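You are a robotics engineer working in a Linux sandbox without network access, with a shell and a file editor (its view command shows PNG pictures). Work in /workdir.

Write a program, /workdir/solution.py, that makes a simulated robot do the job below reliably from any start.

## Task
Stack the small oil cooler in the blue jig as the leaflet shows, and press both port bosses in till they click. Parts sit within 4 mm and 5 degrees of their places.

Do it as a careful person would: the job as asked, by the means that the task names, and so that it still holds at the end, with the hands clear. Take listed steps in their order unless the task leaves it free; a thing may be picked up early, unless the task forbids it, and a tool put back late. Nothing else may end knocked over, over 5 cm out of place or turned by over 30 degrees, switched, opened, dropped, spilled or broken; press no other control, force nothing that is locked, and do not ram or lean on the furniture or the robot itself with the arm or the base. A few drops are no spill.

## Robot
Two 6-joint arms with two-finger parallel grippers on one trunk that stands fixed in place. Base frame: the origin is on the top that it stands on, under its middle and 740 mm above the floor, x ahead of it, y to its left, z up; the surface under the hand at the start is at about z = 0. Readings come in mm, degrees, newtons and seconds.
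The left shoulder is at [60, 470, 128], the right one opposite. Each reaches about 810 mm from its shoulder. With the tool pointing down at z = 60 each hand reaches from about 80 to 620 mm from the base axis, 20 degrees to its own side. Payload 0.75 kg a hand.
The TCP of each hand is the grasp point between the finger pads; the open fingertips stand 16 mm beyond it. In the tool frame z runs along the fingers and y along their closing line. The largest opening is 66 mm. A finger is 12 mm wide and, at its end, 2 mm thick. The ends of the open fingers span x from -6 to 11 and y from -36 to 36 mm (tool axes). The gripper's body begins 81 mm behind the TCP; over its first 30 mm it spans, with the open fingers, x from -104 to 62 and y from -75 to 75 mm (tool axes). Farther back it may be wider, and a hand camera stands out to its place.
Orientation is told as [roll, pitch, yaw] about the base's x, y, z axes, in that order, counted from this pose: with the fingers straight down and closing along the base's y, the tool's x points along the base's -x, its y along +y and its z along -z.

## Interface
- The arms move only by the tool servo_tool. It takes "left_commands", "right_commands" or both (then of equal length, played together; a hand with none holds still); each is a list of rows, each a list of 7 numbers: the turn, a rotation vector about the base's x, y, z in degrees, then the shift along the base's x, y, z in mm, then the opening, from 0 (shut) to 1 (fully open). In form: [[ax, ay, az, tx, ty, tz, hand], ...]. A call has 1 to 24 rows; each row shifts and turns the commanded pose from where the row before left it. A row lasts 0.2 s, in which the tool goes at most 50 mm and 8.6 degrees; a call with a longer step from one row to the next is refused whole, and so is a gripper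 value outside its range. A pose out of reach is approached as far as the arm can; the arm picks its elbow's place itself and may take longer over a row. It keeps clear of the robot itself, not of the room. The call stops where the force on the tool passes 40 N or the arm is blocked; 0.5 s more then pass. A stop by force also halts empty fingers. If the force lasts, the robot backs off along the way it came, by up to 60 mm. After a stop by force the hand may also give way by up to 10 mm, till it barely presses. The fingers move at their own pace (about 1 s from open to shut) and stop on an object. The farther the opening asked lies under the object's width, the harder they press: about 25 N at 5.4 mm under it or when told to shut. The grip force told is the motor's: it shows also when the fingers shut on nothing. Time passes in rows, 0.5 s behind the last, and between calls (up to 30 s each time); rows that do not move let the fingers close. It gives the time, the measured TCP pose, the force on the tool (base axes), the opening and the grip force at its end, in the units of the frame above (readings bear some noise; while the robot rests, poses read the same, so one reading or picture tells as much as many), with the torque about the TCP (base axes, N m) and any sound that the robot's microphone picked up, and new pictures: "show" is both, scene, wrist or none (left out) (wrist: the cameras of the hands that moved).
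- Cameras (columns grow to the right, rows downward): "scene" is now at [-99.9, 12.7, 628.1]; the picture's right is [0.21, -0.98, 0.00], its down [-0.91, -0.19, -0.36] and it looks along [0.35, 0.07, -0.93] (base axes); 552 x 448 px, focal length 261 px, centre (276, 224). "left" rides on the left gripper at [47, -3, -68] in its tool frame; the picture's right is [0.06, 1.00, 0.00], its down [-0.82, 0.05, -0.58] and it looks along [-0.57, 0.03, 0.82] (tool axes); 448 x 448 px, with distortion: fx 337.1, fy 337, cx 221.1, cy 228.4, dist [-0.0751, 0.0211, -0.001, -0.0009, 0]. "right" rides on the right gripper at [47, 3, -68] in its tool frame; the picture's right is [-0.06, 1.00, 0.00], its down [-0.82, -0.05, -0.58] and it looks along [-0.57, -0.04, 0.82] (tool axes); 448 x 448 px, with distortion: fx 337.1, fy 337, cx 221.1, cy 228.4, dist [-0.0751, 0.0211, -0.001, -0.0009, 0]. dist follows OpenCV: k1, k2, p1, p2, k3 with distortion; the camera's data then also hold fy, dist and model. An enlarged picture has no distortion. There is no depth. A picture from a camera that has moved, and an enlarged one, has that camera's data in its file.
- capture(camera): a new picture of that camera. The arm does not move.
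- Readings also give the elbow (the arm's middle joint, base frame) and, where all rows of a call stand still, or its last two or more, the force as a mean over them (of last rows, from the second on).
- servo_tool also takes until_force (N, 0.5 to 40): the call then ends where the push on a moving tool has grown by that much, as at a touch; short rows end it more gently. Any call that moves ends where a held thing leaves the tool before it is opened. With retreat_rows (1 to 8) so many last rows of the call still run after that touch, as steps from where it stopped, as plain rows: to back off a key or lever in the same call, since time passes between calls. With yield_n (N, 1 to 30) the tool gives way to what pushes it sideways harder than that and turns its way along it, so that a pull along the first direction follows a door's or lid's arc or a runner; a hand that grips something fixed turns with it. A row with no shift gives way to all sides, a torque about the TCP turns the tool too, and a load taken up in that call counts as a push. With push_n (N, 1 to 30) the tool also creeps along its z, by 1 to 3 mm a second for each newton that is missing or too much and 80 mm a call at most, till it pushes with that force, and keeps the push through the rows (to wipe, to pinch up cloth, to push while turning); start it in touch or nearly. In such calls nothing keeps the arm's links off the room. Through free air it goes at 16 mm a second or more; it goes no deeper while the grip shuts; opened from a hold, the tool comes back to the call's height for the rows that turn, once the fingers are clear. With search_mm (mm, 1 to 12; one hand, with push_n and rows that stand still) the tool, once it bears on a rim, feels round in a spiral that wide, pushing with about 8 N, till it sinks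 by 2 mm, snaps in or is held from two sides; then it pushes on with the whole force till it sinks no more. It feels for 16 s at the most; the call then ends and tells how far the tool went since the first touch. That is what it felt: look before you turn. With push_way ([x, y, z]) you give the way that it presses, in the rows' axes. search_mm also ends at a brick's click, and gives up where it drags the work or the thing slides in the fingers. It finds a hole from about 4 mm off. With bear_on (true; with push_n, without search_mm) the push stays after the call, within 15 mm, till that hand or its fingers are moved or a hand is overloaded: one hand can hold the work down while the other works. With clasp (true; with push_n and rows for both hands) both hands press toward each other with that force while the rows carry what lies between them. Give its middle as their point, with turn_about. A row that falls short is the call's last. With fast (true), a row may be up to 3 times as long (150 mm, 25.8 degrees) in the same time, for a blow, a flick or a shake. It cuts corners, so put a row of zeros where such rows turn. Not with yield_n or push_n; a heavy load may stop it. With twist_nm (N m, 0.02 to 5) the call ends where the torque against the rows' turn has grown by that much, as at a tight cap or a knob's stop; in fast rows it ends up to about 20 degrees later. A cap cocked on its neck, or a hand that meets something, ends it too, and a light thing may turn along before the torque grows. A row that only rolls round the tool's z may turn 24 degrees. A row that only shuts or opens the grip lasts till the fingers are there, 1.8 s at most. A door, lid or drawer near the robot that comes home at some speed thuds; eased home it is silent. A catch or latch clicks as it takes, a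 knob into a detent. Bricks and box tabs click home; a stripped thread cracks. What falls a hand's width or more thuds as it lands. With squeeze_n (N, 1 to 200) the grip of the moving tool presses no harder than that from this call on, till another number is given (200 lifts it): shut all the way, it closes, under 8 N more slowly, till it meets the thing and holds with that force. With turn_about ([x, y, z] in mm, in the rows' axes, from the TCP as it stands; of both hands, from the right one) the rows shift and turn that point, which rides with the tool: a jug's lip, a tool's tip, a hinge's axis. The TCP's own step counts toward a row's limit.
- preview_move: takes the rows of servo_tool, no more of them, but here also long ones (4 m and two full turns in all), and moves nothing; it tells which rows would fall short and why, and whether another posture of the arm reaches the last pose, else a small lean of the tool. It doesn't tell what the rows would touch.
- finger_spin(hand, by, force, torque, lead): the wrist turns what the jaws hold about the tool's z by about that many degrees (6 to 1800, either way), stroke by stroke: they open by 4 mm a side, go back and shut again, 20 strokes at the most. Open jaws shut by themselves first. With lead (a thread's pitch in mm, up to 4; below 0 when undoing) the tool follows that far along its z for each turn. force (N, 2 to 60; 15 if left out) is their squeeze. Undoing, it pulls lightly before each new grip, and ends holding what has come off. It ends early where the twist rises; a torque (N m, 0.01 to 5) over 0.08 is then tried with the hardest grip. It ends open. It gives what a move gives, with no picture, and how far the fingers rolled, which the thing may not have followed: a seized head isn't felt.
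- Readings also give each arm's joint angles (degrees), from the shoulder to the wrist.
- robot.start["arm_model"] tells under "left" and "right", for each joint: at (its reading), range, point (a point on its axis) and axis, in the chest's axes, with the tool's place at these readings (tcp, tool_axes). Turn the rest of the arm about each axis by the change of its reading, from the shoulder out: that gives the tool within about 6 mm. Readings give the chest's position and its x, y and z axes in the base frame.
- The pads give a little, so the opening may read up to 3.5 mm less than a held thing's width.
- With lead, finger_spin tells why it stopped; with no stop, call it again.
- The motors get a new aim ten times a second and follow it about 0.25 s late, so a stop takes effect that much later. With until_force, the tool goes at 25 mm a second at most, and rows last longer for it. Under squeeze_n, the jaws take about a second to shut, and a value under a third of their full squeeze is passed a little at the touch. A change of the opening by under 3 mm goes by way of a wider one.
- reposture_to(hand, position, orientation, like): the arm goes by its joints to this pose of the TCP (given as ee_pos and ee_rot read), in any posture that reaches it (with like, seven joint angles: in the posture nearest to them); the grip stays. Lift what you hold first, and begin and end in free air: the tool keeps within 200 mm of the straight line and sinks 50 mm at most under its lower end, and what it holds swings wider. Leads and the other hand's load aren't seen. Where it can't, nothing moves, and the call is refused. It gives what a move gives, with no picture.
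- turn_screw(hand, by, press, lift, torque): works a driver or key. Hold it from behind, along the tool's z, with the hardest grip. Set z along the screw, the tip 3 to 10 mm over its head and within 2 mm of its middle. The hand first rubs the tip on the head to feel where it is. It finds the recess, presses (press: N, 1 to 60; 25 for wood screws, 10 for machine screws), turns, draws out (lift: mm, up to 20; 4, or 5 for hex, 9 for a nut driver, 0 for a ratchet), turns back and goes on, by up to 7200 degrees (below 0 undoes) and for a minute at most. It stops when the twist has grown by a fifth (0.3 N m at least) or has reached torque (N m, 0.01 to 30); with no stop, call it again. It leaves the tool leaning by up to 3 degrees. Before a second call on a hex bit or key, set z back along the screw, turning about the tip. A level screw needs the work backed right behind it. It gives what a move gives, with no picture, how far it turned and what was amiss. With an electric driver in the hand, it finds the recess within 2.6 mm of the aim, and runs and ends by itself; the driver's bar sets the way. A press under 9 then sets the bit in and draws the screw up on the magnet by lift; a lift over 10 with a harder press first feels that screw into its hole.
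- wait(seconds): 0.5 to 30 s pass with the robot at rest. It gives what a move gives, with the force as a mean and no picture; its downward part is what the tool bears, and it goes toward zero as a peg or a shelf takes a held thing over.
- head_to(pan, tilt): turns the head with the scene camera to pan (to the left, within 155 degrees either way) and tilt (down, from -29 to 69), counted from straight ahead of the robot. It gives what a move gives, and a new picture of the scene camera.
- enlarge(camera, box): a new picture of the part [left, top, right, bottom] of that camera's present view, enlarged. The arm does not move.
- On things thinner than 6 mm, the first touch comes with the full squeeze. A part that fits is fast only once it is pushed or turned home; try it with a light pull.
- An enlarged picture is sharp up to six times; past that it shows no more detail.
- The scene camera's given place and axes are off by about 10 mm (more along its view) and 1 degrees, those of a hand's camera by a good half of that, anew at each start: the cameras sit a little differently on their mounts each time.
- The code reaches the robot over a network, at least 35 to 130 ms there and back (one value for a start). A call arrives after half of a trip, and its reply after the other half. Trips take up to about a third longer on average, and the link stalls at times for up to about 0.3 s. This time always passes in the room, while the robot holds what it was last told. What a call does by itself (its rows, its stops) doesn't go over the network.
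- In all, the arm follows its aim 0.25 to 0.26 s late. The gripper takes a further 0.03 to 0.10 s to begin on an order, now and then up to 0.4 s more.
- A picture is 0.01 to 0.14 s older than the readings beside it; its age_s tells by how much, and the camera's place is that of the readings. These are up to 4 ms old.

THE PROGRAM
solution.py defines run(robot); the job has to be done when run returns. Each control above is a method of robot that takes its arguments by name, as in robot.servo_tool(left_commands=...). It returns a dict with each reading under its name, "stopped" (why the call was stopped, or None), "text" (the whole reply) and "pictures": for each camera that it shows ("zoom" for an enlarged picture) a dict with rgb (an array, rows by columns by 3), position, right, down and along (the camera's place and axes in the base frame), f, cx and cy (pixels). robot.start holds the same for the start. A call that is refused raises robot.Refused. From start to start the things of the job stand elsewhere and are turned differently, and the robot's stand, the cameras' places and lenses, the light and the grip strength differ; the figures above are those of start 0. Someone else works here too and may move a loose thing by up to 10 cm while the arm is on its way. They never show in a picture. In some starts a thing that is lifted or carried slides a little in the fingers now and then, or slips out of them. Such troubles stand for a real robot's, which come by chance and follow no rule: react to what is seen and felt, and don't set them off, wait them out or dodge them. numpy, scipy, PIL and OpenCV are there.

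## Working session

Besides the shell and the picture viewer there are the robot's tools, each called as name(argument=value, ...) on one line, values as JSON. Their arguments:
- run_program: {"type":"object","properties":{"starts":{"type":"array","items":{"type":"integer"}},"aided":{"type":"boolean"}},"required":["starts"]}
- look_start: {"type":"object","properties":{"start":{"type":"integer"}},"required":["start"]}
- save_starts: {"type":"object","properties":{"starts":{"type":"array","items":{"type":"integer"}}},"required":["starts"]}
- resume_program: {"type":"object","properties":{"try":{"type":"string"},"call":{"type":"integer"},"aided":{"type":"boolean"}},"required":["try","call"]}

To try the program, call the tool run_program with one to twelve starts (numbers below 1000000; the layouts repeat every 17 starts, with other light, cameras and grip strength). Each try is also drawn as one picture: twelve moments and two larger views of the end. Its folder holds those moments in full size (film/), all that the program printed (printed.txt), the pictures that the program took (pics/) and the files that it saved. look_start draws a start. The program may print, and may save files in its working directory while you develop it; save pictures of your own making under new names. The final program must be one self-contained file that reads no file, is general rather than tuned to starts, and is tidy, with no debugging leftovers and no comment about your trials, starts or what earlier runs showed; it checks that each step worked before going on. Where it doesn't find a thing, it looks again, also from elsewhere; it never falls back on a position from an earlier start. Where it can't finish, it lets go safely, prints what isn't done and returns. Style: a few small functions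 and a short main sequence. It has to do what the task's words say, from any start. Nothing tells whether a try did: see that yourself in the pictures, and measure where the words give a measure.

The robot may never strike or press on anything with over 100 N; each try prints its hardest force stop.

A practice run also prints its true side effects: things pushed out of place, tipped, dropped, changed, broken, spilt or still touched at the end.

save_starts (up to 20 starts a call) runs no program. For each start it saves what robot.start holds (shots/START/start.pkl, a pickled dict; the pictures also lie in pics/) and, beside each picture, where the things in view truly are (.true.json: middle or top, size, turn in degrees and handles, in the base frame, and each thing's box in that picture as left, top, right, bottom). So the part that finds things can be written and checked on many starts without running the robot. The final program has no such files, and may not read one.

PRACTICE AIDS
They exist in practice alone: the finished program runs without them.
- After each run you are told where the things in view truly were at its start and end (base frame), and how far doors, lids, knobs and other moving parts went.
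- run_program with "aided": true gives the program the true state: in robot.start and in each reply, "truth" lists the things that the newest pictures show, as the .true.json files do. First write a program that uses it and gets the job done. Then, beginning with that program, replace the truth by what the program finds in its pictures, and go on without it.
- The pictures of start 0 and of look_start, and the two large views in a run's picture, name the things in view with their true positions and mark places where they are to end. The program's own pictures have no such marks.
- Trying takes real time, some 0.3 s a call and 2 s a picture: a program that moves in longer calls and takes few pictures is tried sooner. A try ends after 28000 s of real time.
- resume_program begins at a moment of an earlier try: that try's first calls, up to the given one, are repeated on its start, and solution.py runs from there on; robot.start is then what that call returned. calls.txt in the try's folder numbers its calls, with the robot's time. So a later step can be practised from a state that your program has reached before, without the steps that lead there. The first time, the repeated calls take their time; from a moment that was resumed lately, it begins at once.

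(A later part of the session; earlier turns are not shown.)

```bash
cd /workdir && cat src/h_plan.py src/i_act.py
```

```text
# ---------------------------------------------------------------- choosing grasps and routes

# Where the pads may take each part, (along its length, height); the first is the best.
GRIPS = {TANK: [(0, 17), (-22, 17), (22, 17)], HEADER: [(0, 9), (-22, 9), (22, 9)], COVER: [(0, 18), (-18, 18), (18, 18)],
         BOSS: [(0, 17)], TUBE: [(0, 76), (0, 91), (0, 106)], PLATE: [(0, 76), (0, 91), (0, 106)], FIN: [(0, 73)],
         TURNED_FIN: [(0, 73)]}
PITCHES, LEANS = (0, 10, 20, 30, 40, -10, -20), (0, -5, 5)
TIPPED_PITCHES = -115, -90, -70, -55, -40, -35, -20, 20, 35, 45, 50, 55, 70, 90, 115
UPPER_ARM = 300.0

# A part, the hand and the grasp for it, the hand's lean as it grips, the part's turn in its seat,
# and a height from which it can come down there.
Way = namedtuple("Way", "thing hand grasp lean turn height")
# One way to hold a part at a place: the part's turn, the hand's lean, and the postures above the place and at it.
Station = namedtuple("Station", "cost turn lean high low")


def clearance(points, obstacles):
    planes = np.array(obstacles)
    return (planes[..., :3] @ points.T + planes[..., 3:]).max(1).min()


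def leeway(hand, joints):
    """Degrees to the nearest joint limit; a stretched elbow, a straight wrist and the wall count as limits."""
    heading, lean = np.sign(hand.axes[0, 2]) * joints[0], joints[1]
    top = apply(pose(*hand.points[1], rz=heading) @ pose(ry=lean), [(0, 0, UPPER_ARM)])
    return min((joints - hand.limits[0]).min(), (hand.limits[1] - joints).min(), joints[2] - 32, joints[4] - 15,
               (clearance(top, hand.wall.solids()) - 22) / 4)


def posture(hand, tool):
    """The joint angles for a pose, or None where it is not well in reach."""
    try:
        joints = hand.joints_for(tool)
    except Trouble:
        return None
    return joints if leeway(hand, joints) > 6 else None


def sweep(stops, step):
    """Postures at even steps from the first of some through the others."""
    return [q for a, b in zip(stops, stops[1:])
            for q in np.linspace(a, b, int(abs((b - a) / (1, 1, 1.3, 1.8, 1.8, 1.8)).max() / step) + 2)[1:]]


def robot_allows(hand, aims):
    """Asks the robot whether it would go through these read poses without meeting itself."""
    rows = [hand.row(offset(a, b)) for a, b in zip([hand.aim] + aims, aims)]
    return "would fall short" not in hand.robot.preview_move(**{hand.side + "_commands": rows})["text"]


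def back_off(hand):
    """Steps up and away from the edge of what the robot allows."""
    for shift in sorted(cloud(range(-30, 31, 15), range(-30, 31, 15), [25]), key=np.linalg.norm):
        aim = pose(*shift) @ hand.aim
        if robot_allows(hand, [aim] + [pose(*around) @ aim for around in cloud(*[(-11, 11)] * 3)]):
            hand.play([aim])
            return


def above(hand, joints):
    """A posture higher up, and farther from the shoulder if it has to be; as a list of one or none."""
    tool = hand.tool_at(joints)
    outward = unit((tool[:3, 3] - hand.points[0]) * (1, 1, 0))
    found = [posture(hand, pose(*shift * outward[:2], 80) @ tool) for shift in (0, 40, 80, -40)]
    return [q for q in found if q is not None][:1]


def folded(joints):
    """The posture, on the same heading, in which the arm swings over the work and past the trunk."""
    return np.array([joints[0], -11, 93, 0, 96, joints[5]])


def routes(bench, hand, start, goal):
    """Ways from one posture to another, those first that keep arm, hand and load clear of everything."""
    middles = [], [folded(start)], [folded(goal)], [folded((start + goal) / 2)], [folded(start), folded(goal)]
    vias = [sum(parts, []) for parts in itertools.product(([], above(hand, start)), middles, ([], above(hand, goal)))]
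    points, obstacles = hand.outside(), ROBOT + bench.solids()

    def cost(stops):
        track = sweep(stops, 3)
        room = np.array([min(clearance(apply(hand.tool_at(q), points), obstacles), 3 * leeway(hand, q)) for q in track])
        return 0.15 * len(track) + 2 * (14 - room.min()).clip(0) + 0.1 * (30 - room).clip(0).sum()

    return sorted([[start, *via, goal] for via in vias], key=cost)


def travel(bench, hand, tool):
    """Takes the hand through free air to a pose."""
    hand.parked = False
    for stops in routes(bench, hand, hand.joints, hand.joints_for(tool)):
        track = sweep(stops, 4.0)
        if robot_allows(hand, [hand.forward(q)[0] for q in track[::-1][::len(track) // 20 + 1][::-1]]):
            return hand.follow([hand.joints + 0.4 * (track[0] - hand.joints)] + track)
    raise Trouble(f"the {hand.side} arm has no way there")


def opening_for(shape):
    return min(FULL_GAP, shape.size[1] + 18)


def lift_for(thing):
    """How high a part is lifted before it is carried off."""
    return 145.0 if thing.rack else 65.0


def blindness(hand, shape, place, grasp, edges, solids):
    """From 0 to 1, how little of some edges the hand's camera sees past a part that it holds at a place."""
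    own = [s @ inv(place @ grasp) for s in finger_solids(shape.size[1])] + [s @ inv(place) for s in shape.solids]
    return max(0, 1 - len(hand.lens_at(place @ grasp).sight(edges, own + solids)[0]) / 100)


def stations(hand, shape, place, grasp, height, obstacles, leans=(0,)):
    """The stations for a part in a grasp at a place, the best first."""
    found, fingers = [], finger_points(opening_for(shape))
    for turn, lean in itertools.product(range(0, 360, 20 if shape is BOSS else 180), leans):
        tool = place @ pose(rz=turn) @ grasp @ leaning(lean)
        body = min(clearance(apply(tool, BODY), obstacles), clearance(apply(tool, BODY), ROBOT) + 7,
                   apply(tool, BODY)[:, 2].min() - 8)
        tips = clearance(apply(tool, fingers), ROBOT + obstacles)
        low = posture(hand, tool) if body > 7 and tips > 2 and apply(tool, fingers)[:, 2].min() > 0 else None
        high = posture(hand, raised(tool, height - place[2, 3])) if low is not None else None
        if high is not None:
            tight = max(0, 20 - min(leeway(hand, low), leeway(hand, high))) + max(0, low[2] - 145)
            cost = max(0, 25 - body) + 2 * max(0, 12 - tips) + tight + abs(low[5]) / 30 + 3 * abs(lean)
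            found.append(Station(cost, turn, lean, high, low))
    return sorted(found)


def leaning(angle):
    """A sideways lean of the tool about its pads; a part that is gripped so straightens up between them."""
    return pose(*PAD, rx=angle) @ pose(*-PAD)


def reachable(hand, high, low, margin):
    """Whether the robot would take the hand to a station, with some margin to all sides."""
    tool = hand.tool_at(low)
    around = [posture(hand, pose(margin * x, margin * y, -margin / 3) @ tool) for x, y in ((1, 0), (0, 1), (-1, 0), (0, -1))]
    track = sweep([hand.joints, folded(hand.joints), folded(high), high], 30) + around
    return all(q is not None for q in around) and robot_allows(hand, [hand.forward(q)[0] for q in track])


def choose(bench, hands, things, seat, entry):
    """Picks one of some like parts, and the hand and the grasp by which it gets to a seat; None if there is no way.

    A seat with no entry is a spot on the table, for which awkward grasps will do as well.
    """
    shape, near = things[0].shape, [t for t in bench.group(bench.jig) if t not in things]
    height = max([t.pose[2, 3] + t.shape.size[2] for t in near] + [seat[2, 3]]) + 18
    grips, pitches, leans = GRIPS[shape], PITCHES, LEANS
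    if not entry:
        grips = grips + [(x, grips[0][1]) for x in (-42, 42, -62, 62) if shape is not BOSS]
        height, pitches, leans = lift_for(things[0]), pitches + (50, -30), leans + (-12, 12)
        pitches = TIPPED_PITCHES if is_tipped(things[0].pose) else pitches
    marks, solids, ways = moved(bench.jig.pose, bench.outline(bench.jig).edges), bench.solids(*things), []
    for hand, pitch, (rank, (x, z)) in itertools.product(hands, pitches, enumerate(grips)):
        grasp = pose(x, 0, z, ry=-pitch) @ DOWN @ pose(*-PAD)
        hand.work_at(bench.jig)
        ends = stations(hand, shape, seat, grasp, height, solids)
        if entry:
            ends = sorted(end._replace(cost=end.cost + 45 * blindness(
                hand, shape, seat @ pose(z=entry + 4, rz=end.turn), grasp, marks, solids)) for end in ends)
        for thing in things if ends else []:
            hand.work_at(thing.rack or thing)
            starts = stations(hand, shape, thing.pose, grasp, lift_for(thing), bench.solids(thing), leans)
            cost = abs(pitch - 4) * 0.6 + 4 * rank + 5 * hand.parked
            ways += [(cost + a.cost + b.cost, thing, hand, grasp, a, b) for a in starts[:8] for b in ends[:4]]
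    verdicts = {}
    for margin, (_, thing, hand, grasp, start, end) in itertools.product((14, 7, 2), sorted(ways, key=lambda way: way[0])):
        for station in end, start:
            if (id(station), margin) not in verdicts:
                verdicts[id(station), margin] = reachable(hand, station.high, station.low, margin)
            if not verdicts[id(station), margin]:
                break
        else:
            thing.local = thing.local @ pose(rz=start.turn)
            return Way(thing, hand, grasp, start.lean, end.turn, height)
    return None


# ---------------------------------------------------------------- looking and picking

def park(bench, hand):
    hand.opening = FULL_GAP
    if not hand.parked:
        travel(bench, hand, pose(320, 0.96 * hand.points[0, 1], 260, ry=15) @ DOWN)
    hand.parked = True


def stand_back(bench, hand):
    """Takes the hand out of the head camera's view of the jig."""
    roll = hand.joints[5]
    joints = hand.joints_for(pose(290, 0.64 * hand.points[0, 1], 275) @ DOWN)
    travel(bench, hand, hand.tool_at(np.r_[joints[:5], roll]))


def tie(hand, thing, share, seen, least):
    """Ties the hand's readings to a thing that its camera has seen at some pose."""
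    if share < (0.35 if thing.shape in (JIG, TUBE_RACK, FIN_RACK) or is_tipped(thing.pose) else least):
        raise Trouble(f"the {hand.side} hand does not see the {thing.name} where it was")
    hand.correct(seen, thing.pose)


def sight_in(bench, hand, thing, view, about, spread):
    """Ties the hand more finely to a thing and all in it; spread is how far off the pose about may be."""
    seen, share, _ = bench.fit_group(thing, view, hand.solids() + FEET, about, spread)
    tie(hand, thing, share, seen @ inv(about) @ thing.pose, 0.62)


def look_at(bench, hand, point, yaw, size):
    """Takes the hand to where its camera sees a thing of some size at a point; gives the picture."""
    for turn, pitch, distance in itertools.product((0, 35, -35, 180), (-10, 0, -25, 15, -40), (2.3, 2.9)):
        sight = hand.eye[:3, 3] + (distance + size / 400) * (TIP - hand.eye[:3, 3])
        tool = pose(*point, rz=yaw + turn) @ pose(ry=-pitch) @ DOWN @ pose(*-sight)
        joints = posture(hand, tool)
        if (joints is not None and clearance(apply(tool, hand.outside()), ROBOT + bench.solids()) > 25
                and reachable(hand, joints, joints, 0)):
            hand.opening = FULL_GAP
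            travel(bench, hand, tool)
            return hand.view()
    return None


def visit(bench, hand, thing, yaw):
    """Ties the hand to a thing by a view of the whole of it, unless it has been there before."""
    if hand.work_at(thing):
        return
    shape = bench.outline(thing)
    view = look_at(bench, hand, apply(thing.pose, (0, 0, shape.edges[:, 2].mean())), yaw, shape.size[0])
    if not view:
        raise Trouble(f"the {hand.side} hand gets no view of the {thing.name}")
    solids = hand.solids() + FEET + bench.solids(thing)
    if is_tipped(thing.pose):
        middle = apply(thing.pose, RING)
        share, m = locate_boss(view, middle, pose(*-middle[:2]) @ thing.pose, solids)
        return tie(hand, thing, share, pose(*apply(m, (0, 0, middle[2])) - middle) @ thing.pose, 0.55)
    span = 40 if thing in bench.loose else 55
    tie(hand, thing, *locate(shape, thing.pose, [view], span, 8, solids, (8, 3, 3), lifts=(-12, 0, 12)), 0.5)
    if shape is not thing.shape:
        view.camera = hand.tool @ hand.eye
        sight_in(bench, hand, thing, view, raised(thing.pose, shape.size[2]), (4, 4, 5, 2, 2, 1))


def slide_out(bench, thing):
    """The shortest slide that frees a part which lies close in at an arm's base."""
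    def cost(shift):
        corners = apply(thing.pose, thing.shape.corners) + shift
        near = np.linalg.norm(corners[:, None, :2] - BASES, axis=2).min()
        return np.linalg.norm(shift) + 5 * max(0, 128 - near) + 5 * max(0, 6 - clearance(corners, bench.solids(thing)))

    if thing.rack or thing.pose[2, 3] > 5:
        return np.zeros(3)
    return min(cloud(range(-48, 49, 8), range(-48, 49, 8), [0]), key=cost)


def pick(bench, way):
    thing, hand, base = way.thing, way.hand, way.thing.rack or way.thing
    hand.opening = FULL_GAP
    visit(bench, hand, base, yaw_of(thing.pose))
    tool, slide = thing.pose @ way.grasp @ leaning(way.lean), slide_out(bench, thing)
    depth = thing.shape.size[2] - apply(way.grasp, TIP)[2]
    travel(bench, hand, raised(tool, depth + 45))
    hand.move(raised(tool, depth + 18))
    about = raised(thing.pose, thing.shape.size[2])
    view = hand.view(apply(about, cloud((-35, 35), (-35, 35), [0])) if thing.shape is BOSS else None)
    sight_in(bench, hand, base, view, about, (5, 5, 4, 1, 1, 2))
    hand.opening = opening_for(thing.shape)
    hand.move(raised(tool, depth + 6), 60)
    hand.settle(raised(tool, depth + 6), TIP, (1.5, 1.5, 4, 1, 1, 1))
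    hand.approach(tool, 60)
    hand.settle(tool, TIP, (1, 1, 1.2, 0.8, 0.8, 0.8))
    hand.grip(0)
    dbg(hand, 'gripped')
    if not hand.grips(thing):
        raise Trouble(f"the fingers missed the {thing.name}")
    before, lift = thing.pose, lift_for(thing)
    hand.thing, thing.home = thing, (thing.rack, thing.local if thing.rack else pose(*slide) @ before)
    hand.hold = inv(hand.tool @ leaning(-way.lean)) @ before
    thing.lay(None)
    if slide.any():
        hand.move(pose(*slide[:2], 2) @ hand.tool, 40, free=False)
    track = hand.straight(raised(hand.tool, 28), 50)
    hand.follow(track + hand.straight(raised(hand.tool, lift - before[2, 3]), 150, track[-1]))
    dbg(hand, 'lifted')
    see_held(bench, hand, close_view(hand), (2, 1, 2, 1, 2.5, 1))


# ---------------------------------------------------------------- placing

SLIPS = (2, 1, 2.3, 1, 5, 9), (4, 1, 5, 1, 3, 3)        # how far a part may turn, or slide, in the fingers
NUDGES = np.array(2 * [(0, 0), (0, 0), (-0.7, -0.8), (0.7, 0.8), (-0.7, 0.8), (0.7, -0.8)])     # the aim's offset at each try
SKID = np.array([0.8, 0])       # how far the soft arm gives, away from its camera, as a boss touches down


def see_held(bench, hand, view, *spreads):
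    """Measures how the part sits in the fingers, by wider searches where the first fits badly; gives the covariance."""
    thing, pads = hand.thing, pose(*apply(inv(hand.hold), PAD))
    guess, eye, solids = hand.load @ pads, apply(inv(hand.load), view.camera[:3, 3]), hand.solids() + bench.solids()
    best, doubt = 0.35, covariance(spreads[0])
    for spread, shape in itertools.product(spreads, thing.shape.twins):
        if best < 0.75:
            m, share, left = fit(moved(inv(pads), shape.outline(eye)), guess, view, solids, [s @ pads for s in shape.solids], spread)
            if share > best + 0.06:
                best, doubt, thing.shape = share, left, shape
                hand.hold = inv(hand.tool) @ shape.sharpen(m @ inv(pads), view)
    lever = np.eye(6)
    lever[:3, 3:] = np.cross(np.eye(3), pads[:3, 3]) * DEG
    return lever @ doubt @ lever.T


def close_view(hand):
    """The hand's picture, enlarged to the held part and what is next to it."""
    shape = hand.thing.shape
    return hand.view(apply(hand.load, shape.corners + (24, 10, 0) * np.sign(shape.corners)))


def measure(bench, hand, spread, slips=()):
    """Finds where the held part is over its place, by the hand's camera and, where it can tell, by the head's."""
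    view, small = hand.view(), hand.thing.shape in (FIN, TURNED_FIN, BOSS)
    steady = (1.5, 0.5, 1.5, 0.5, 3, 0.5) if slips and hand.thing.shape is BOSS else (1, 0.5, 1, 0.5, 1, 0.5)
    doubt = see_held(bench, hand, close_view(hand) if small else view, steady, *slips)
    shape, load = hand.thing.shape, hand.load
    seen, share, rest = bench.fit_group(bench.cover if shape is BOSS else hand.place, view,
                                        hand.solids() + [s @ inv(load) for s in shape.solids], load, spread)
    if share > 0.35:
        hand.correct(seen, load)
    if small or hand.place is not bench.jig:
        return
    doubt += (rest if share > 0.35 else covariance(spread)) + covariance((0.4, 0.4, 0.4, 0.2, 0.2, 0.2))
    load, view = hand.load, bench.zoom_on(shape, hand.load, 25 if shape is COVER else 15)
    seen, share, _ = fit(shape.outline(apply(inv(load), view.camera[:3, 3])), load, view,
                         hand.solids(True) + bench.solids(), shape.solids, doubt)
    if share > 0.45:
        hand.correct(load, seen)
    if shape is COVER:
        blocking = hand.solids(True) + [s @ inv(hand.load) for s in shape.solids]
        seen, share, _ = bench.fit_group(bench.header, view, blocking, bench.header.pose, (2, 1, 0.1, 0.1, 0.1, 0.4))
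        if share > 0.5:
            bench.header.lay(seen, bench.jig)


def align(bench, hand, goal):
    """Brings the held part to the pose that goal gives, measuring anew till it is seen there."""
    allowed = np.array((1, 1, 2, 0.9, 0.9, 1.2))
    for _ in range(4):
        hand.settle(goal() @ inv(hand.hold), hand.hold[:3, 3], 0.75 * allowed)
        measure(bench, hand, (1.2, 1.2, 1, 0.4, 0.4, 0.4))
        dbg(hand, 'hover', goal())
        if abs(offset(hand.load, goal()) / allowed).max() < 1:
            break


def lower(hand, seat, height, speed=25):
    """Lowers the held part to a height over its seat; gives the height that it has got to."""
    hand.approach(raised(seat, height) @ inv(hand.hold), speed, free=False)
    dbg(hand, f'lowered {height}', seat)
    return (hand.load - seat)[2, 3]


def enter(hand, seat, entry):
    """Feeds the part into its seat by stages; tells whether it got home."""
    if lower(hand, seat, entry - 14) > entry - min(6, entry / 2):
        return False
    if entry > 40:
        if lower(hand, seat, 20, 50) > 28:
            return False
        hand.settle(raised(seat, 20) @ inv(hand.hold), hand.hold[:3, 3] + (0, 0, -40), (0.7, 3, 4, 2, 1, 2))
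    return lower(hand, seat, -2, 40) < 8


def press_in(hand, seat):
    """Feels lightly for a boss's port, and presses it home once it has entered; tells whether it was heard to snap."""
    hand.sounds, entered = "", SPIGOT - 0.7
    if any(lower(hand, seat @ pose(-back), 2.5) < entered for back in (0, 1.2, 2.4)):
        seat = seat @ pose(apply(inv(seat), hand.load[:3, 3])[0].clip(-1.2, 0))
        for height in (0, -5, -9, -13):
            if "snap" in hand.sounds or lower(hand, seat, height) > entered:
                break
    return "snap" in hand.sounds


def let_go(hand, m, rack, clear):
    """Leaves the held part at a pose, and draws the fingers up to a height."""
    hand.grip(opening_for(hand.thing.shape))
    hand.thing.lay(m, rack)
    hand.thing = None
    hand.move(raised(hand.tool, clear - apply(hand.tool, TIP)[2]), 80)


def place(bench, hand, step, turn, height):
    """Carries the held part to a height over its seat, sets it in, and lets go."""
    thing, base = hand.thing, step.support.rack or step.support

    def seat(above=0.0, nudge=(0, 0)):
        return step.support.pose @ step.seat @ pose(rz=turn) @ pose(*nudge, above)

    hand.work_at(base)
    over = seat(height - seat()[2, 3])
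    travel(bench, hand, over @ inv(hand.hold))
    see_held(bench, hand, close_view(hand), (1, 0.5, 1, 0.5, 1, 0.5), *SLIPS)
    hand.settle(over @ inv(hand.hold), hand.hold[:3, 3], (2.5, 2.5, 4, 2, 2, 2))
    # A boss would hide its port, so it first hovers beside it.
    aside = 22 * (thing.shape is BOSS) * unit(-hand.tool[:3, 0] * (1, 1, 0))
    for attempt, nudge in enumerate(NUDGES - SKID * (thing.shape is BOSS)):
        hand.move(pose(*aside) @ seat(step.entry + 14) @ inv(hand.hold))
        measure(bench, hand, (4, 4, 3, 1.2, 1.2, 1.5), SLIPS if attempt else ())
        dbg(hand, 'first', seat(step.entry + 14))
        hand.move(seat(step.entry + 4, nudge) @ inv(hand.hold), 60)
        align(bench, hand, lambda: seat(step.entry + 4, nudge))
        if not hand.grips(thing):
            raise Trouble(f"the {thing.name} has left the fingers")
        if press_in(hand, seat(0, nudge)) if thing.shape is BOSS else enter(hand, seat(0, nudge), step.entry):
            return let_go(hand, seat(), base, seat(max(thing.shape.size[2], step.entry) + 20)[2, 3])
    raise Trouble(f"the {thing.name} does not go in")


def set_down(bench, hand, m):
    """Stands the held part on the table, feeling for it."""
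    travel(bench, hand, raised(m, 60) @ inv(hand.hold))
    lower(hand, m, 14, 80)
    hand.settle(raised(m, 14) @ inv(hand.hold), hand.hold[:3, 3], (3, 3, 2, 1, 1, 3))
    for height in range(10, -15, -2):
        if lower(hand, m, height) > height + 2.5 or hand.reply[hand.side + "_wrist_force"][2] > 9:
            break
    let_go(hand, pose(*(hand.load - m)[:2, 3]) @ m, None, hand.thing.shape.size[2] + 50)


def check(bench, hand, thing):
    """Makes sure that the part has stayed in its seat, and takes note of how a broad one lies."""
    stand_back(bench, hand)
    seat, seen = thing.pose, bench.shows(thing)
    if seen is None:
        park(bench, hand)
        seen = bench.shows(thing)
    if seen is None:
        thing.lay(None)
        raise Trouble(f"the {thing.name} is not in its place")
    note(thing.name, 'placed', 1, twist(inv(seat) @ seen))
    if thing.shape in (TANK, HEADER, COVER):
        thing.lay(level(seen, seat[2, 3]), bench.jig)
```

```bash
cd /workdir && cat src/j_main.py src/x_dbg.py src/x_exp.py build.py ed.py dg.sh
```

```text
# ---------------------------------------------------------------- the job

# Parts to take one from, the thing that carries its seat, the seat on that, and the height of the seat's mouth.
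Step = namedtuple("Step", "things support seat entry")
TRIES = 5


def steps(bench):
    """The leaflet's steps. Tubes go in from the right and fins from the left, away from the hand that brings them."""
    yield Step([bench.tank], bench.jig, pose(z=JIG_FLOOR), 16)
    left = np.sign(bench.tank.pose[1, 0])
    for things, places in ((bench.tubes, TUBE_SLOTS), (bench.plates, PLATE_SLOTS)):
        for x in places:
            yield Step(things, bench.tank, pose(left * x, 0, 30 - SLOT_DEPTH), SLOT_DEPTH)
    for x in FIN_GAPS:
        yield Step(bench.fins, bench.tank, pose(-left * x, 0, 30), 94)
    yield Step([bench.header], bench.tank, pose(z=110), 14)
    yield Step([bench.cover], bench.header, pose(z=HEADER_FLOOR), 6)
    bench.cover.shape = SEATED_COVER
    for x in PORTS:
        yield Step(bench.bosses, bench.cover, pose(x, 0, 32 - SPIGOT), SPIGOT)


def make_room(bench, hands, hand):
    for other in hands:
        if other is not hand:
            park(bench, other)


def free_spots(bench, thing, stances, served):
    """Poses of a part in the clear and in one of some stances, the nearest first, at which served gives a way for it."""
    old, obstacles = thing.pose, ROBOT + bench.solids(thing)
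    shifts = sorted(cloud(range(-20, 361, 25), range(-350, 351, 25), [0]),
                    key=lambda p: np.linalg.norm(p - old[:3, 3]) + 3 * max(0, 240 - np.linalg.norm(p[:2] - BASES, axis=1).min()))
    shifts = [p for p in shifts if clearance(apply(stances[0], thing.shape.corners) + p, obstacles) > 35]
    for shift, stance in itertools.product(shifts[:40:2], stances):
        thing.lay(pose(*shift) @ stance)
        good = served()
        thing.lay(old)
        if good:
            yield pose(*shift) @ stance


def move_aside(bench, hands, thing, served, stances=None):
    """Moves a part to a spot where it can be taken, by default upright; tells whether there was a way."""
    for spot in itertools.islice(free_spots(bench, thing, stances or [pose(rz=yaw_of(thing.pose))], served), 6):
        way = choose(bench, hands, [thing], spot, 0)
        if way:
            note('== aside', way.hand.side, thing.name, -twist(way.grasp @ DOWN)[4].round(), apply(way.grasp, PAD), way.lean, twist(thing.pose), twist(spot))
            make_room(bench, hands, way.hand)
            pick(bench, way)
            set_down(bench, way.hand, spot @ pose(rz=way.turn))
            for hand in hands:
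                hand.fixes.pop(thing, None)
            return True
    return False


def bring_out(bench, hands, thing, served):
    """Stands a part where served gives a way for it; a tipped boss that no hand can tilt to is first turned."""
    def can_stand():
        return choose(bench, hands, [thing], pose(*thing.pose[:2, 3]), 0)

    if not move_aside(bench, hands, thing, served) and is_tipped(thing.pose):
        if move_aside(bench, hands, thing, can_stand, [pose(rz=turn) @ STANCES[-1] for turn in range(0, 360, 45)]):
            move_aside(bench, hands, thing, served)


def fit_in(bench, hands, step):
    """Does one step of the leaflet."""
    things = sorted([t for t in step.things if t.rack is not bench.jig], key=lambda t: t.pose[1, 3])
    things = things[::max(1, len(things) - 1)]

    def plan():
        return choose(bench, hands, things, step.support.pose @ step.seat, step.entry)

    way = plan()
    if not way and not things[0].rack:
        bring_out(bench, hands, things[0], plan)
        way = plan()
    if not way:
        raise Trouble(f"no hand can take the {things[0].name} to its place")
    note('==', way.thing.name, way.hand.side, -twist(way.grasp @ DOWN)[4].round(), apply(way.grasp, PAD), *way[3:])
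    make_room(bench, hands, way.hand)
    pick(bench, way)
    place(bench, way.hand, step, way.turn, way.height)
    check(bench, way.hand, way.thing)


def way_when_stacked(bench, hands, boss):
    """Whether a boss would get to the ports once the stack stands."""
    later = copy.copy(bench)
    later.things = [bench.jig, bench.wall, bench.leaflet, *bench.racks, *bench.bosses, Thing("stack", STACK, HERE, bench.jig)]
    return all(choose(later, hands, [boss], bench.jig.pose @ pose(x, 0, 160.1), SPIGOT) for x in PORTS)


def free_boss(bench, hands, boss):
    """Moves a boss away from where the stack would shut it in."""
    if not way_when_stacked(bench, hands, boss):
        bring_out(bench, hands, boss, lambda: way_when_stacked(bench, hands, boss))


def put_back(bench, hand):
    """Returns the held part to where it was taken from."""
    rack, m = hand.thing.home
    if rack:
        place(bench, hand, Step([], rack, m, rack.shape.size[2] - RACK_FLOOR), 0, 145)
    else:
        hand.work_at(hand.thing)
        set_down(bench, hand, m)


def free_hands(bench, hands):
    """Lifts the hands out of the work, puts back what they hold, and parks them."""
    for hand in hands:
        if hand.parked:
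            continue
        if "out of reach" in hand.reply["text"]:
            back_off(hand)
        if not (hand.thing and hand.grips(hand.thing)):
            hand.thing = None
            hand.grip(FULL_GAP)
        lowest = apply(hand.tool, hand.outside())[:, 2].min()
        for rise in np.linspace(max(150 - lowest, 30), 0, 6):
            if posture(hand, raised(hand.tool, rise)) is not None:
                hand.move(raised(hand.tool, rise), 80, free=False)
                break
        if hand.thing:
            put_back(bench, hand)
        park(bench, hand)


def search(bench, hands, missing):
    """Looks with the hands' cameras for things that the head camera did not find, first where they were last."""
    spots = [t.spot * (1, 1, 0) for t in missing if t.spot.any()] + list(cloud((40, 190, 330), (-320, -110, 110, 320), [0]))
    while missing and spots:
        spots.sort(key=lambda spot: -np.linalg.norm(spot - missing[0].spot))
        spot = spots.pop()
        hand = hands[int(spot[1] < 0)]
        make_room(bench, hands, hand)
        hand.work_at(bench.jig)
        view = look_at(bench, hand, spot, np.degrees(np.arctan2(*(spot - hand.points[0])[1::-1])), 200)
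        if view:
            bench.find(missing, [view], hand.solids())
            for boss in [thing for thing in missing if thing.shape is BOSS]:
                bench.find_stance(boss, view, hand.solids())
            missing = [thing for thing in missing if thing.local is None]
    if missing:
        raise Trouble(f"the {missing[0].name} is nowhere to be seen")


def recover(bench, hands):
    """Frees the hands after a mishap, and looks anew for the parts."""
    free_hands(bench, hands)
    if bench.jig.local is None:
        return
    loose = [t for t in bench.loose if not t.rack]
    for hand, thing in itertools.product(hands, loose):
        hand.fixes.pop(thing, None)
    bench.find(loose, bench.overview())
    for boss in [thing for thing in loose if thing.shape is BOSS]:
        bench.find_stance(boss, bench.zoom(boss.spot + cloud((-110, 110), (-110, 110), [0])))
    search(bench, hands, [thing for thing in loose if thing.local is None])
    note('recovered', [twist(t.pose)[[0, 1, 5]] for t in loose])
    for thing in [t for t in bench.things if t.local is None and t.home[0]]:
        thing.rack, thing.local = thing.home
        if bench.shows(thing) is None:
            thing.lay(None)
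            raise Trouble(f"the {thing.name} has fallen")


def persist(bench, hands, action, *what):
    """Does something, and after a mishap sorts things out and tries again."""
    for attempt in range(TRIES):
        try:
            if attempt:
                recover(bench, hands)
            return action(bench, hands, *what)
        except (Trouble, bench.robot.Refused) as trouble:
            note('!! trouble', trouble)
            if attempt == TRIES - 1:
                raise


def get_bearings(bench, hands):
    """Finds everything on the table, and ties both hands to the empty jig."""
    for hand in hands:
        park(bench, hand)
        note(hand.find_fingers())
    missing = bench.survey()
    note('missing', [t.name for t in missing])
    note(*[f"{t.name}{twist(t.pose)[[0, 1, 5]].round()}" for t in bench.known() if not t.rack])
    for hand in hands:
        visit(bench, hand, bench.jig, 90 * -np.sign(hand.points[0, 1]))
        park(bench, hand)
    search(bench, hands, [thing for thing in missing if thing is not bench.leaflet])


def assemble(bench, hands):
    persist(bench, hands, get_bearings)
    for boss in bench.bosses:
        persist(bench, hands, free_boss, boss)
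    for i, step in enumerate(steps(bench)):
        checkpoint(bench, hands, i)
        persist(bench, hands, fit_in, step)
    print("The cooler is stacked, and both bosses have clicked in.")
    note('ALL DONE')


def run(robot):
    bench = Bench(robot)
    hands = [Hand(robot, side, bench.wall) for side in ("left", "right")]
    try:
        assemble(bench, hands)
    except (Trouble, robot.Refused) as trouble:
        left = [t.name for t in bench.loose + bench.tubes + bench.plates + bench.fins if t.rack is not bench.jig]
        print(f"Not finished: {trouble}. Not in place: {', '.join(left)}.")
    try:
        free_hands(bench, hands)
    except (Trouble, robot.Refused) as trouble:
        print(f"The hands are not parked: {trouble}.")
    bench.overview()

# ---- development only
import sys,os,pickle,time,traceback,io; sys.path.insert(0,'/workdir')
from explib import Log
np.set_printoptions(precision=1,suppress=True,linewidth=200)
_log=open('log.txt','w'); _n=[0]; _rb=[None]
def note(*a):
    print(len(_rb[0].log)-1 if _rb[0] else '',*a,file=_log,flush=True)
def dbg(hand,tag,want=None):
    r=hand.reply; s=hand.side
    note(tag,'t',r['time'],'gap',hand.gap,'F',r[s+'_wrist_force'],*(() if want is None else ('err',twist(inv(want)@hand.load))),'fix',hand.shift,hand.bias[3:],hand.sounds)
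os.makedirs('fits',exist_ok=True); os.makedirs('state',exist_ok=True)
_refine,_locate,_scan,_fit=refine,locate,scan,fit; _depth=[0]
def _save(kind,edges,guess,m,share,views,solids,own,extra,sd=''):
    _n[0]+=1; v=views[0]; who=sys._getframe(2).f_code.co_name
    note(f'  fit{_n[0]:03d}',who,round(share,2),twist(inv(guess)@m),sd)
    pickle.dump(dict(kind=kind,who=who,edges=np.float32(edges),guess=guess,m=m,share=share,solids=np.float32(solids),own=own,extra=extra,png=cv2.imencode('.jpg',v.rgb,[cv2.IMWRITE_JPEG_QUALITY,98,cv2.IMWRITE_JPEG_SAMPLING_FACTOR,cv2.IMWRITE_JPEG_SAMPLING_FACTOR_444])[1],camera=v.camera,focal=v.focal,centre=v.centre,dist=v.dist),open(f'fits/{_n[0]:03d}.pkl','wb'))
def refine(edges,guess,views,solids=(),own=(),*a,**k):
    r=_refine(edges,guess,views,solids,own,*a,**k)
    if not _depth[0] and sys._getframe(1).f_code.co_name not in('<listcomp>','<genexpr>','find_fingers','locate_boss'): _save('refine',edges,guess,r[0],r[1],views,solids,own,(a,k))
    return r
def fit(edges,guess,view,solids,own,spread):
    _depth[0]+=1; r=_fit(edges,guess,view,solids,own,spread); _depth[0]-=1
    if not _depth[0]: _save('fit',edges,guess,r[0],r[1],[view],solids,own,spread,np.sqrt(np.diag(r[2])))
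    return r
def locate(shape,guess,views,span,turn,solids=(),*a,**k):
    _depth[0]+=1; r=_locate(shape,guess,views,span,turn,solids,*a,**k); _depth[0]-=1
    if not _depth[0]: _save('locate',shape.edges,guess,r[1],r[0],views,solids,shape.solids,(span,turn,a,k))
    return r
def scan(*a,**k):
    _depth[0]+=1; r=_scan(*a,**k); _depth[0]-=1; note('scan',a[0].size,[round(float(s),2) for s in np.sort([s for s,m in r])[::-1][:3]]); return r
def _named(): return {k:v for k,v in globals().items() if isinstance(v,Shape) or k in('Bench','Hand','Thing','View')}
class _P(pickle.Pickler):
    def persistent_id(s,o):
        if o is _rb[0]: return 'robot'
        if isinstance(o,(Shape,type)):
            for k,v in s.names.items():
                if v is o: return k
class _U(pickle.Unpickler):
    def persistent_load(s,k): return _rb[0] if k=='robot' else globals()[k]
def checkpoint(bench,hands,tag):
    bench.whole.lab=bench.whole.slopes=None
    p=_P(open(f'state/{tag}.pkl','wb')); p.names=_named(); p.dump((bench,hands)); note('checkpoint',tag)
def restore(run,tag): return _U(open(f'/workdir/runs/{run}/state/{tag}.pkl','rb')).load()
_run=run
def run(robot):
    _rb[0]=rb=Log(robot); rb.note=note; t=time.process_time()
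    try: _run(rb)
    except Exception: note(traceback.format_exc()); print(traceback.format_exc()[-300:])
    note('cpu',round(time.process_time()-t)); rb.save()

def assemble(bench, hands):
    _B.append(bench)
    persist(bench, hands, get_bearings)
    persist(bench, hands, fit_in, Step([bench.header], bench.jig, pose(z=JIG_FLOOR), 14))
    persist(bench, hands, fit_in, Step([bench.cover], bench.header, pose(z=HEADER_FLOOR), 6))
    bench.cover.shape = SEATED_COVER
    for i, x in enumerate(PORTS):
        step = Step(bench.bosses, bench.cover, pose(x, 0, 32 - SPIGOT), SPIGOT)
        checkpoint(bench, hands, i)
        if i == DROP and not any(is_tipped(t.pose) for t in step.things):
            try:
                things = [t for t in step.things if t.rack is not bench.jig]
                way = choose(bench, hands, things, step.support.pose @ step.seat, step.entry); hand = way.hand
                note('== DROP', way.thing.name)
                make_room(bench, hands, hand); pick(bench, way)
                for a in (75, -75, 60, -60, 50, -50, 40, -40):
                    t = hand.tool @ pose(*PAD, ry=a) @ pose(*-PAD)
                    if posture(hand, t) is not None and clearance(apply(t, BODY), ROBOT + bench.solids()) > 10 and apply(t, BODY)[:, 2].min() > 15:
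                        hand.move(t); break
                hand.grip(FULL_GAP)
            except Trouble as e: note('!! trouble', e)
            persist(bench, hands, recover)
        persist(bench, hands, fit_in, step)
    note('ALL DONE')
DROP = 1

_B = []
import sys,glob
parts=sorted(glob.glob('/workdir/src/[a-w]_*.py'))+[f'/workdir/src/{p}.py' for p in sys.argv[1:]]
open('/workdir/solution.py','w').write(''.join(open(p).read() for p in parts))
def sub(f,a,b,n=1):
    p='/workdir/src/'+f; s=open(p).read(); assert a in s,(f,a); open(p,'w').write(s.replace(a,b,n))
def swap(f,name,new):
    """replace a def (top-level or method) by new text"""
    import re
    p='/workdir/src/'+f; s=open(p).read()
    m=re.search(r'^( *)def '+name+r'\(',s,re.M); assert m,(f,name); ind=len(m.group(1))
    lines=s[m.start():].split('\n'); k=1
    while k<len(lines) and (not lines[k].strip() or len(lines[k])-len(lines[k].lstrip())>ind): k+=1
    while not lines[k-1].strip(): k-=1
    open(p,'w').write(s[:m.start()]+'\n'.join(([new.strip('\n')] if new.strip() else [])+lines[k if new.strip() else k+(1 if ind else 2):]))
#!/bin/bash
# dg.sh run : one line per part
python3 /workdir/dg.py "$@"
```

```bash
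cd /workdir && cp -r src src_old6 && cat tmp/off.py tmp/pl.py tmp/ly.py tmp/t7.py; cat fits.py; grep -n -E "trouble|stances|==|recovered" runs/033_start17/log.txt | tail -40
```

```text
import sys; sys.path.insert(0,'/workdir')
import pickle,glob,numpy as np
np.set_printoptions(precision=1,suppress=True,linewidth=200)
src=''.join(open(p).read() for p in sorted(glob.glob('/workdir/src/[a-w]_*.py')))
exec(compile(src,'sol','exec'),globals())
class RB:
    def preview_move(s,**k): return {'text':'ok'}
_rb=RB()
class _U(pickle.Unpickler):
    def persistent_load(s,k): return _rb if k=='robot' else globals()[k]
def restore(run,tag): return _U(open(f'/workdir/runs/{run}/state/{tag}.pkl','rb')).load()
def note(*a): print(*a)
def dbg(*a): pass
exec(open('/workdir/tmp/lay.py').read())
import time
SV[5]['fins']=pose(275,-296,0,rz=110)
for n in [int(a) for a in sys.argv[1:]] or range(17):
    b,hands=layout(n); out=[]; t=time.time()
    out.append([way_when_stacked(b,hands,x) for x in b.bosses]); out.append(round(time.time()-t))
    for step in steps(b):
        things = sorted([t for t in step.things if t.rack is not b.jig], key=lambda t: t.pose[1, 3]); seat=step.support.pose@step.seat
        w = choose(b, hands, things[::max(1, len(things) - 1)], seat, step.entry)
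        if w:
            thing,hand,grasp,lean,turn,height=w; g=apply(grasp,PAD)
            out.append(f"{thing.name[:2]}{hand.side[0].upper()}{-twist(grasp @ DOWN)[4]:.0f}"+(f"z{g[2]:.0f}" if thing.shape in(TUBE,PLATE) and g[2]>77 else '')+(f"x{g[0]:.0f}" if abs(g[0])>1 else '')+(f'/{lean}' if lean else ''))
            for h in hands: h.parked=h is not hand
        else: thing=things[0]; turn=0; out.append(f'**{thing.name}**')
        thing.lay(seat@pose(rz=turn),b.jig)
    print(n,round(time.time()-t),*out,flush=True)
exec(open('/workdir/tmp/off.py').read())
from dev import loadpic,draw
from mont import mont
import time
ims=[]
def note(*a): print(*a[1:],end=" | ")
for run,ck,files,spot in (('028_start1',19,['929_zoom','935_left','939_left'],(87,340)),('028_start13',18,['743_zoom','749_left','753_left'],(-56,128)),('029_start1',1,['318_zoom',sorted(glob.glob('runs/029_start1/pics/*left.png'))[-1][-12:-4]],(87,340)),('029_start16',1,['663_zoom','667_left','671_left','675_left'],(362,281))):
    for f in files:
        b,hands=restore(run,ck)
        p=loadpic(f'runs/{run}/pics/{f}.png')
        if 'zoom' in f: v=b.levelled(p)
        else: v=View(p)
        t=time.time(); boss=b.bosses[1]; boss.lay(pose(*spot)); boss.lay(None)
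        b.find_stance(boss,v); m=boss.pose
        if m is None: print(run,f,'none'); continue
        print(run,f,apply(m,RING),m[:3,2].round(2)*100,round(time.time()-t,1))
        im=draw(v,moved(m,BOSS.outline(apply(inv(m),v.camera[:3,3]))),[s@inv(m) for s in BOSS.solids],6)
        c=np.int32(v.project(apply(m,(0,0,12)))*6).clip(200,None); ims.append(im[c[1]-200:c[1]+200,c[0]-200:c[0]+200])
mont([i for i in ims if i.size],'tmp/a.png',6,0.6)
exec(open('/workdir/tmp/off.py').read())
from dev import loadpic,draw
from mont import mont
run='030_start7'; b,hands=restore(run,1); L=pickle.load(open(f'runs/{run}/log.pkl','rb'))
boss=[t for t in b.bosses if not t.rack][0]; print(boss.spot); s0=boss.spot.copy()
v=b.levelled(loadpic(f'runs/{run}/pics/295_zoom.png'))
for R in (ROBOT,):
    ROBOT=R; boss.lay(pose(*s0)); boss.lay(None); b.find_stance(boss,v); print(boss.pose is not None and (apply(boss.pose,RING),boss.pose[:3,2].round(2)*100))
ims=[]
for h,k,f in ((hands[0],265,'300_left'),(hands[0],290,'327_left')):
    h.work_at(b.jig); h.note(L[k-1][2]); v=View(loadpic(f'runs/{run}/pics/{f}.png'),h.tool@h.eye)
    middle=apply(boss.pose,RING); st=pose(*-middle[:2])@boss.pose
    for solids in (h.solids()+FEET+b.solids(boss),h.solids()+FEET):
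        share,m=locate_boss(v,middle,st,solids); print(k,share,twist(m)-np.r_[middle[:2],0,0,0,0])
    n=m@st; im=draw(v,moved(n,BOSS.outline(apply(inv(n),v.camera[:3,3]))),[s@inv(n) for s in BOSS.solids],2); ims.append(draw(v,b.jig.outline(v),[],2,(0,0,255),im))
mont(ims,'tmp/a.png',2,.8)
import sys
from dev import *
globals().update(load('a_geom','b_vision'))
from mont import mont
def getfit(run,n):
    d=pickle.load(open(glob.glob(f'runs/{run}*/fits/{n:03d}.pkl')[0] if '/' not in run else f'{run}/fits/{n:03d}.pkl','rb'))
    v=View(dict(rgb=cv2.imdecode(d['png'],1),f=d['focal'][0],fy=d['focal'][1],cx=d['centre'][0]+.5,cy=d['centre'][1]+.5,dist=d['dist']),d['camera']); d['view']=v; d['solids']=list(np.float64(d['solids'])); return d
def show(d,s=1.0,m=None,edges=None,raw=False):
    m=d['m'] if m is None else m; v=d['view']; e=d['edges'] if edges is None else edges
    im=draw(v,moved(m,e)[:0 if raw else None],d['solids']+[x@inv(m) for x in d['own']],s)
    return im
if __name__=='__main__':
    raw='raw' in sys.argv; a=[x for x in sys.argv[1:] if x!='raw']; run='runs/'+a[0]; cols=int(a[1]); s=float(a[2]); ims=[]
    for n in a[3:]:
        if ':' in n: run,n=n.split(':'); run='runs/'+run
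        for k in range(int(n.split('-')[0]),int(n.split('-')[-1])+1):
            d=getfit(run,k); im=show(d,s,raw=raw); cv2.putText(im,f"{k} {d['who']} {d['share']:.2f}",(4,16),0,.5,(0,255,255),1); ims.append(im)
    mont(ims,'tmp/a.png',cols)
17:45 == lower tank left -0.0 [ 0.  0. 17.] 0 0 42.0
50:95 == tube 1 left 10.0 [ 0.  0. 76.] 0 0 58.0
71:130 == tube 2 left 10.0 [ 0.  0. 76.] 0 0 152.0
92:159 == tube 3 left 10.0 [ 0.  0. 76.] 0 0 152.0
123:198 == tube 4 left -0.0 [ 0.  0. 76.] 0 0 152.0
144:229 == tube 5 left -0.0 [ 0.  0. 76.] 0 0 152.0
165:260 == tube 6 left -0.0 [ 0.  0. 76.] 0 0 152.0
185:290 == side plate 1 left 20.0 [ 0.  0. 91.] 0 0 152.0
204:320 == side plate 2 left -0.0 [ 0.  0. 76.] 0 0 152.0
229:356 == fin strip 1 right 20.0 [ 0.  0. 73.] 0 180 152.0
249:392 == fin strip 7 right 10.0 [ 0.  0. 73.] 0 180 152.0
267:421 == fin strip 6 right 10.0 [ 0.  0. 73.] 0 180 152.0
285:454 == fin strip 5 right 10.0 [ 0.  0. 73.] 0 180 152.0
303:483 == fin strip 4 right -0.0 [ 0.  0. 73.] 0 180 152.0
321:512 == fin strip 3 right -0.0 [ 0.  0. 73.] 0 180 152.0
339:543 == fin strip 2 right -0.0 [ 0.  0. 73.] 0 180 152.0
368:591 == header plate right -0.0 [0. 0. 9.] 0 180 152.0
390:626 == upper tank right -0.0 [ 0.  0. 18.] 0 0 152.0
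414:661 == boss 2 left 10.0 [ 0.  0. 17.] 0 220 178.00073666124163
435:704 == boss 1 left -10.0 [ 0.  0. 17.] 0 220 196.00073666124163
442:720 !! trouble the left arm did not get there: stopped in row 10 (left hand): the held thing left the tool; the commanded pose is now the measured one
444:728 stances [70. 49. 56.]
445:728 recovered [array([233.2, 404.5,  -0.1])]
446:730 == boss 1 left -0.0 [ 0.  0. 17.] 0 200 196.00073666124163
621:917 !! trouble the boss 1 does not go in
633:940 stances [69. 49. 56.]
634:940 recovered [array([232.2, 405.7,   0. ])]
635:942 == boss 1 left -0.0 [ 0.  0. 17.] 0 200 196.00073666124163
807:1119 !! trouble the boss 1 does not go in
819:1141 stances [69. 49. 55.]
820:1141 recovered [array([230.9, 405.8,  -0.1])]
821:1143 == boss 1 left -0.0 [ 0.  0. 17.] 0 200 196.00073666124163
990:1309 !! trouble the boss 1 does not go in
1002:1332 stances [68. 49. 56.]
1003:1332 recovered [array([231.9, 404.4,  -0.2])]
1004:1334 == boss 1 left -0.0 [ 0.  0. 17.] 0 200 196.00073666124163
1188:1530 !! trouble the boss 1 does not go in
```

```bash
cd /workdir && ls runs/033_start17 runs/033_start17/pics | tail -30; cat explib.py | head -60; nproc; free -g
```

```text
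938_zoom.json
938_zoom.png
943_left.json
943_left.png
944_zoom.json
944_zoom.png
951_left.json
951_left.png
952_zoom.json
952_zoom.png
957_left.json
957_left.png
958_zoom.json
958_zoom.png
965_left.json
965_left.png
966_zoom.json
966_zoom.png
968_left.json
968_left.png
969_zoom.json
969_zoom.png
995_scene.json
995_scene.png
996_zoom.json
996_zoom.png
997_zoom.json
997_zoom.png
998_zoom.json
998_zoom.png
import numpy as np, json, pickle, time
from scipy.spatial.transform import Rotation as Rot
R0=np.diag([-1.,1,-1])
def rpy(r,p,y): return Rot.from_euler('xyz',[r,p,y],degrees=True).as_matrix()@R0
class Log:
    def __init__(s,robot):
        s.robot=robot; s.log=[('start',{},s.strip(robot.start))]; s.last=robot.start; s.Refused=robot.Refused; s.start=robot.start
    def strip(s,r):
        r=dict(r)
        if 'pictures' in r: r['pictures']={c:{k:v for k,v in p.items() if k!='rgb'} for c,p in r['pictures'].items()}
        return r
    def __getattr__(s,name):
        def f(**kw):
            t=time.time()
            r=getattr(s.robot,name)(**kw)
            q=s.strip(r); q['real']=time.time()-t
            s.log.append((name,kw,q))
            if 'left_ee_pos' in r: s.last=r
            for l in r.get('text','').split('\n'):
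                if 'note' in s.__dict__ and any(w in l for w in ('leant','heard','stopped in','out of reach, app')): s.note('!!',l[:200])
            return r
        return f
    def save(s): pickle.dump(s.log,open('log.pkl','wb'))
class Arm:
    def __init__(s,rb,side):
        s.rb=rb; s.side=side; s.p,s.R=s.read(); s.g=1
    def read(s):
        r=s.rb.last
        return np.array(r[s.side+'_ee_pos']), rpy(*r[s.side+'_ee_rot'])
    def go(s,p=None,R=None,g=None,step=30,hold=1,**kw):
        p=s.p if p is None else np.array(p,float); R=s.R if R is None else R; g=s.g if g is None else g
        d=p-s.p; w=Rot.from_matrix(R@s.R.T).as_rotvec(degrees=True)
        n=int(max(1,np.ceil(np.linalg.norm(d)/step),np.ceil(np.linalg.norm(w)/8)))
        rows=[[*map(float,w/n),*map(float,d/n),g]]*n+[[0,0,0,0,0,0,g]]*hold
        for i in range(0,len(rows),24):
            r=s.rb.servo_tool(**{s.side+'_commands':rows[i:i+24]},**kw)
            if r['stopped']: print('STOP',r['stopped']); break
        s.p,s.R,s.g=p,R,g
        return r
    def show(s,tag=''):
        p,R=s.read(); r=s.rb.last
        print(tag,s.side,'cmd',s.p.round(1),'err',(p-s.p).round(1),Rot.from_matrix(R@s.R.T).as_rotvec(degrees=True).round(1),'F',r[s.side+'_wrist_force'],'q',r[s.side+'_joint angles'],'gap',r[s.side+'_finger_gap'])
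2
               total        used        free      shared  buff/cache   available
Mem:               3           0           3           0           0           3
Swap:              0           0           0
```

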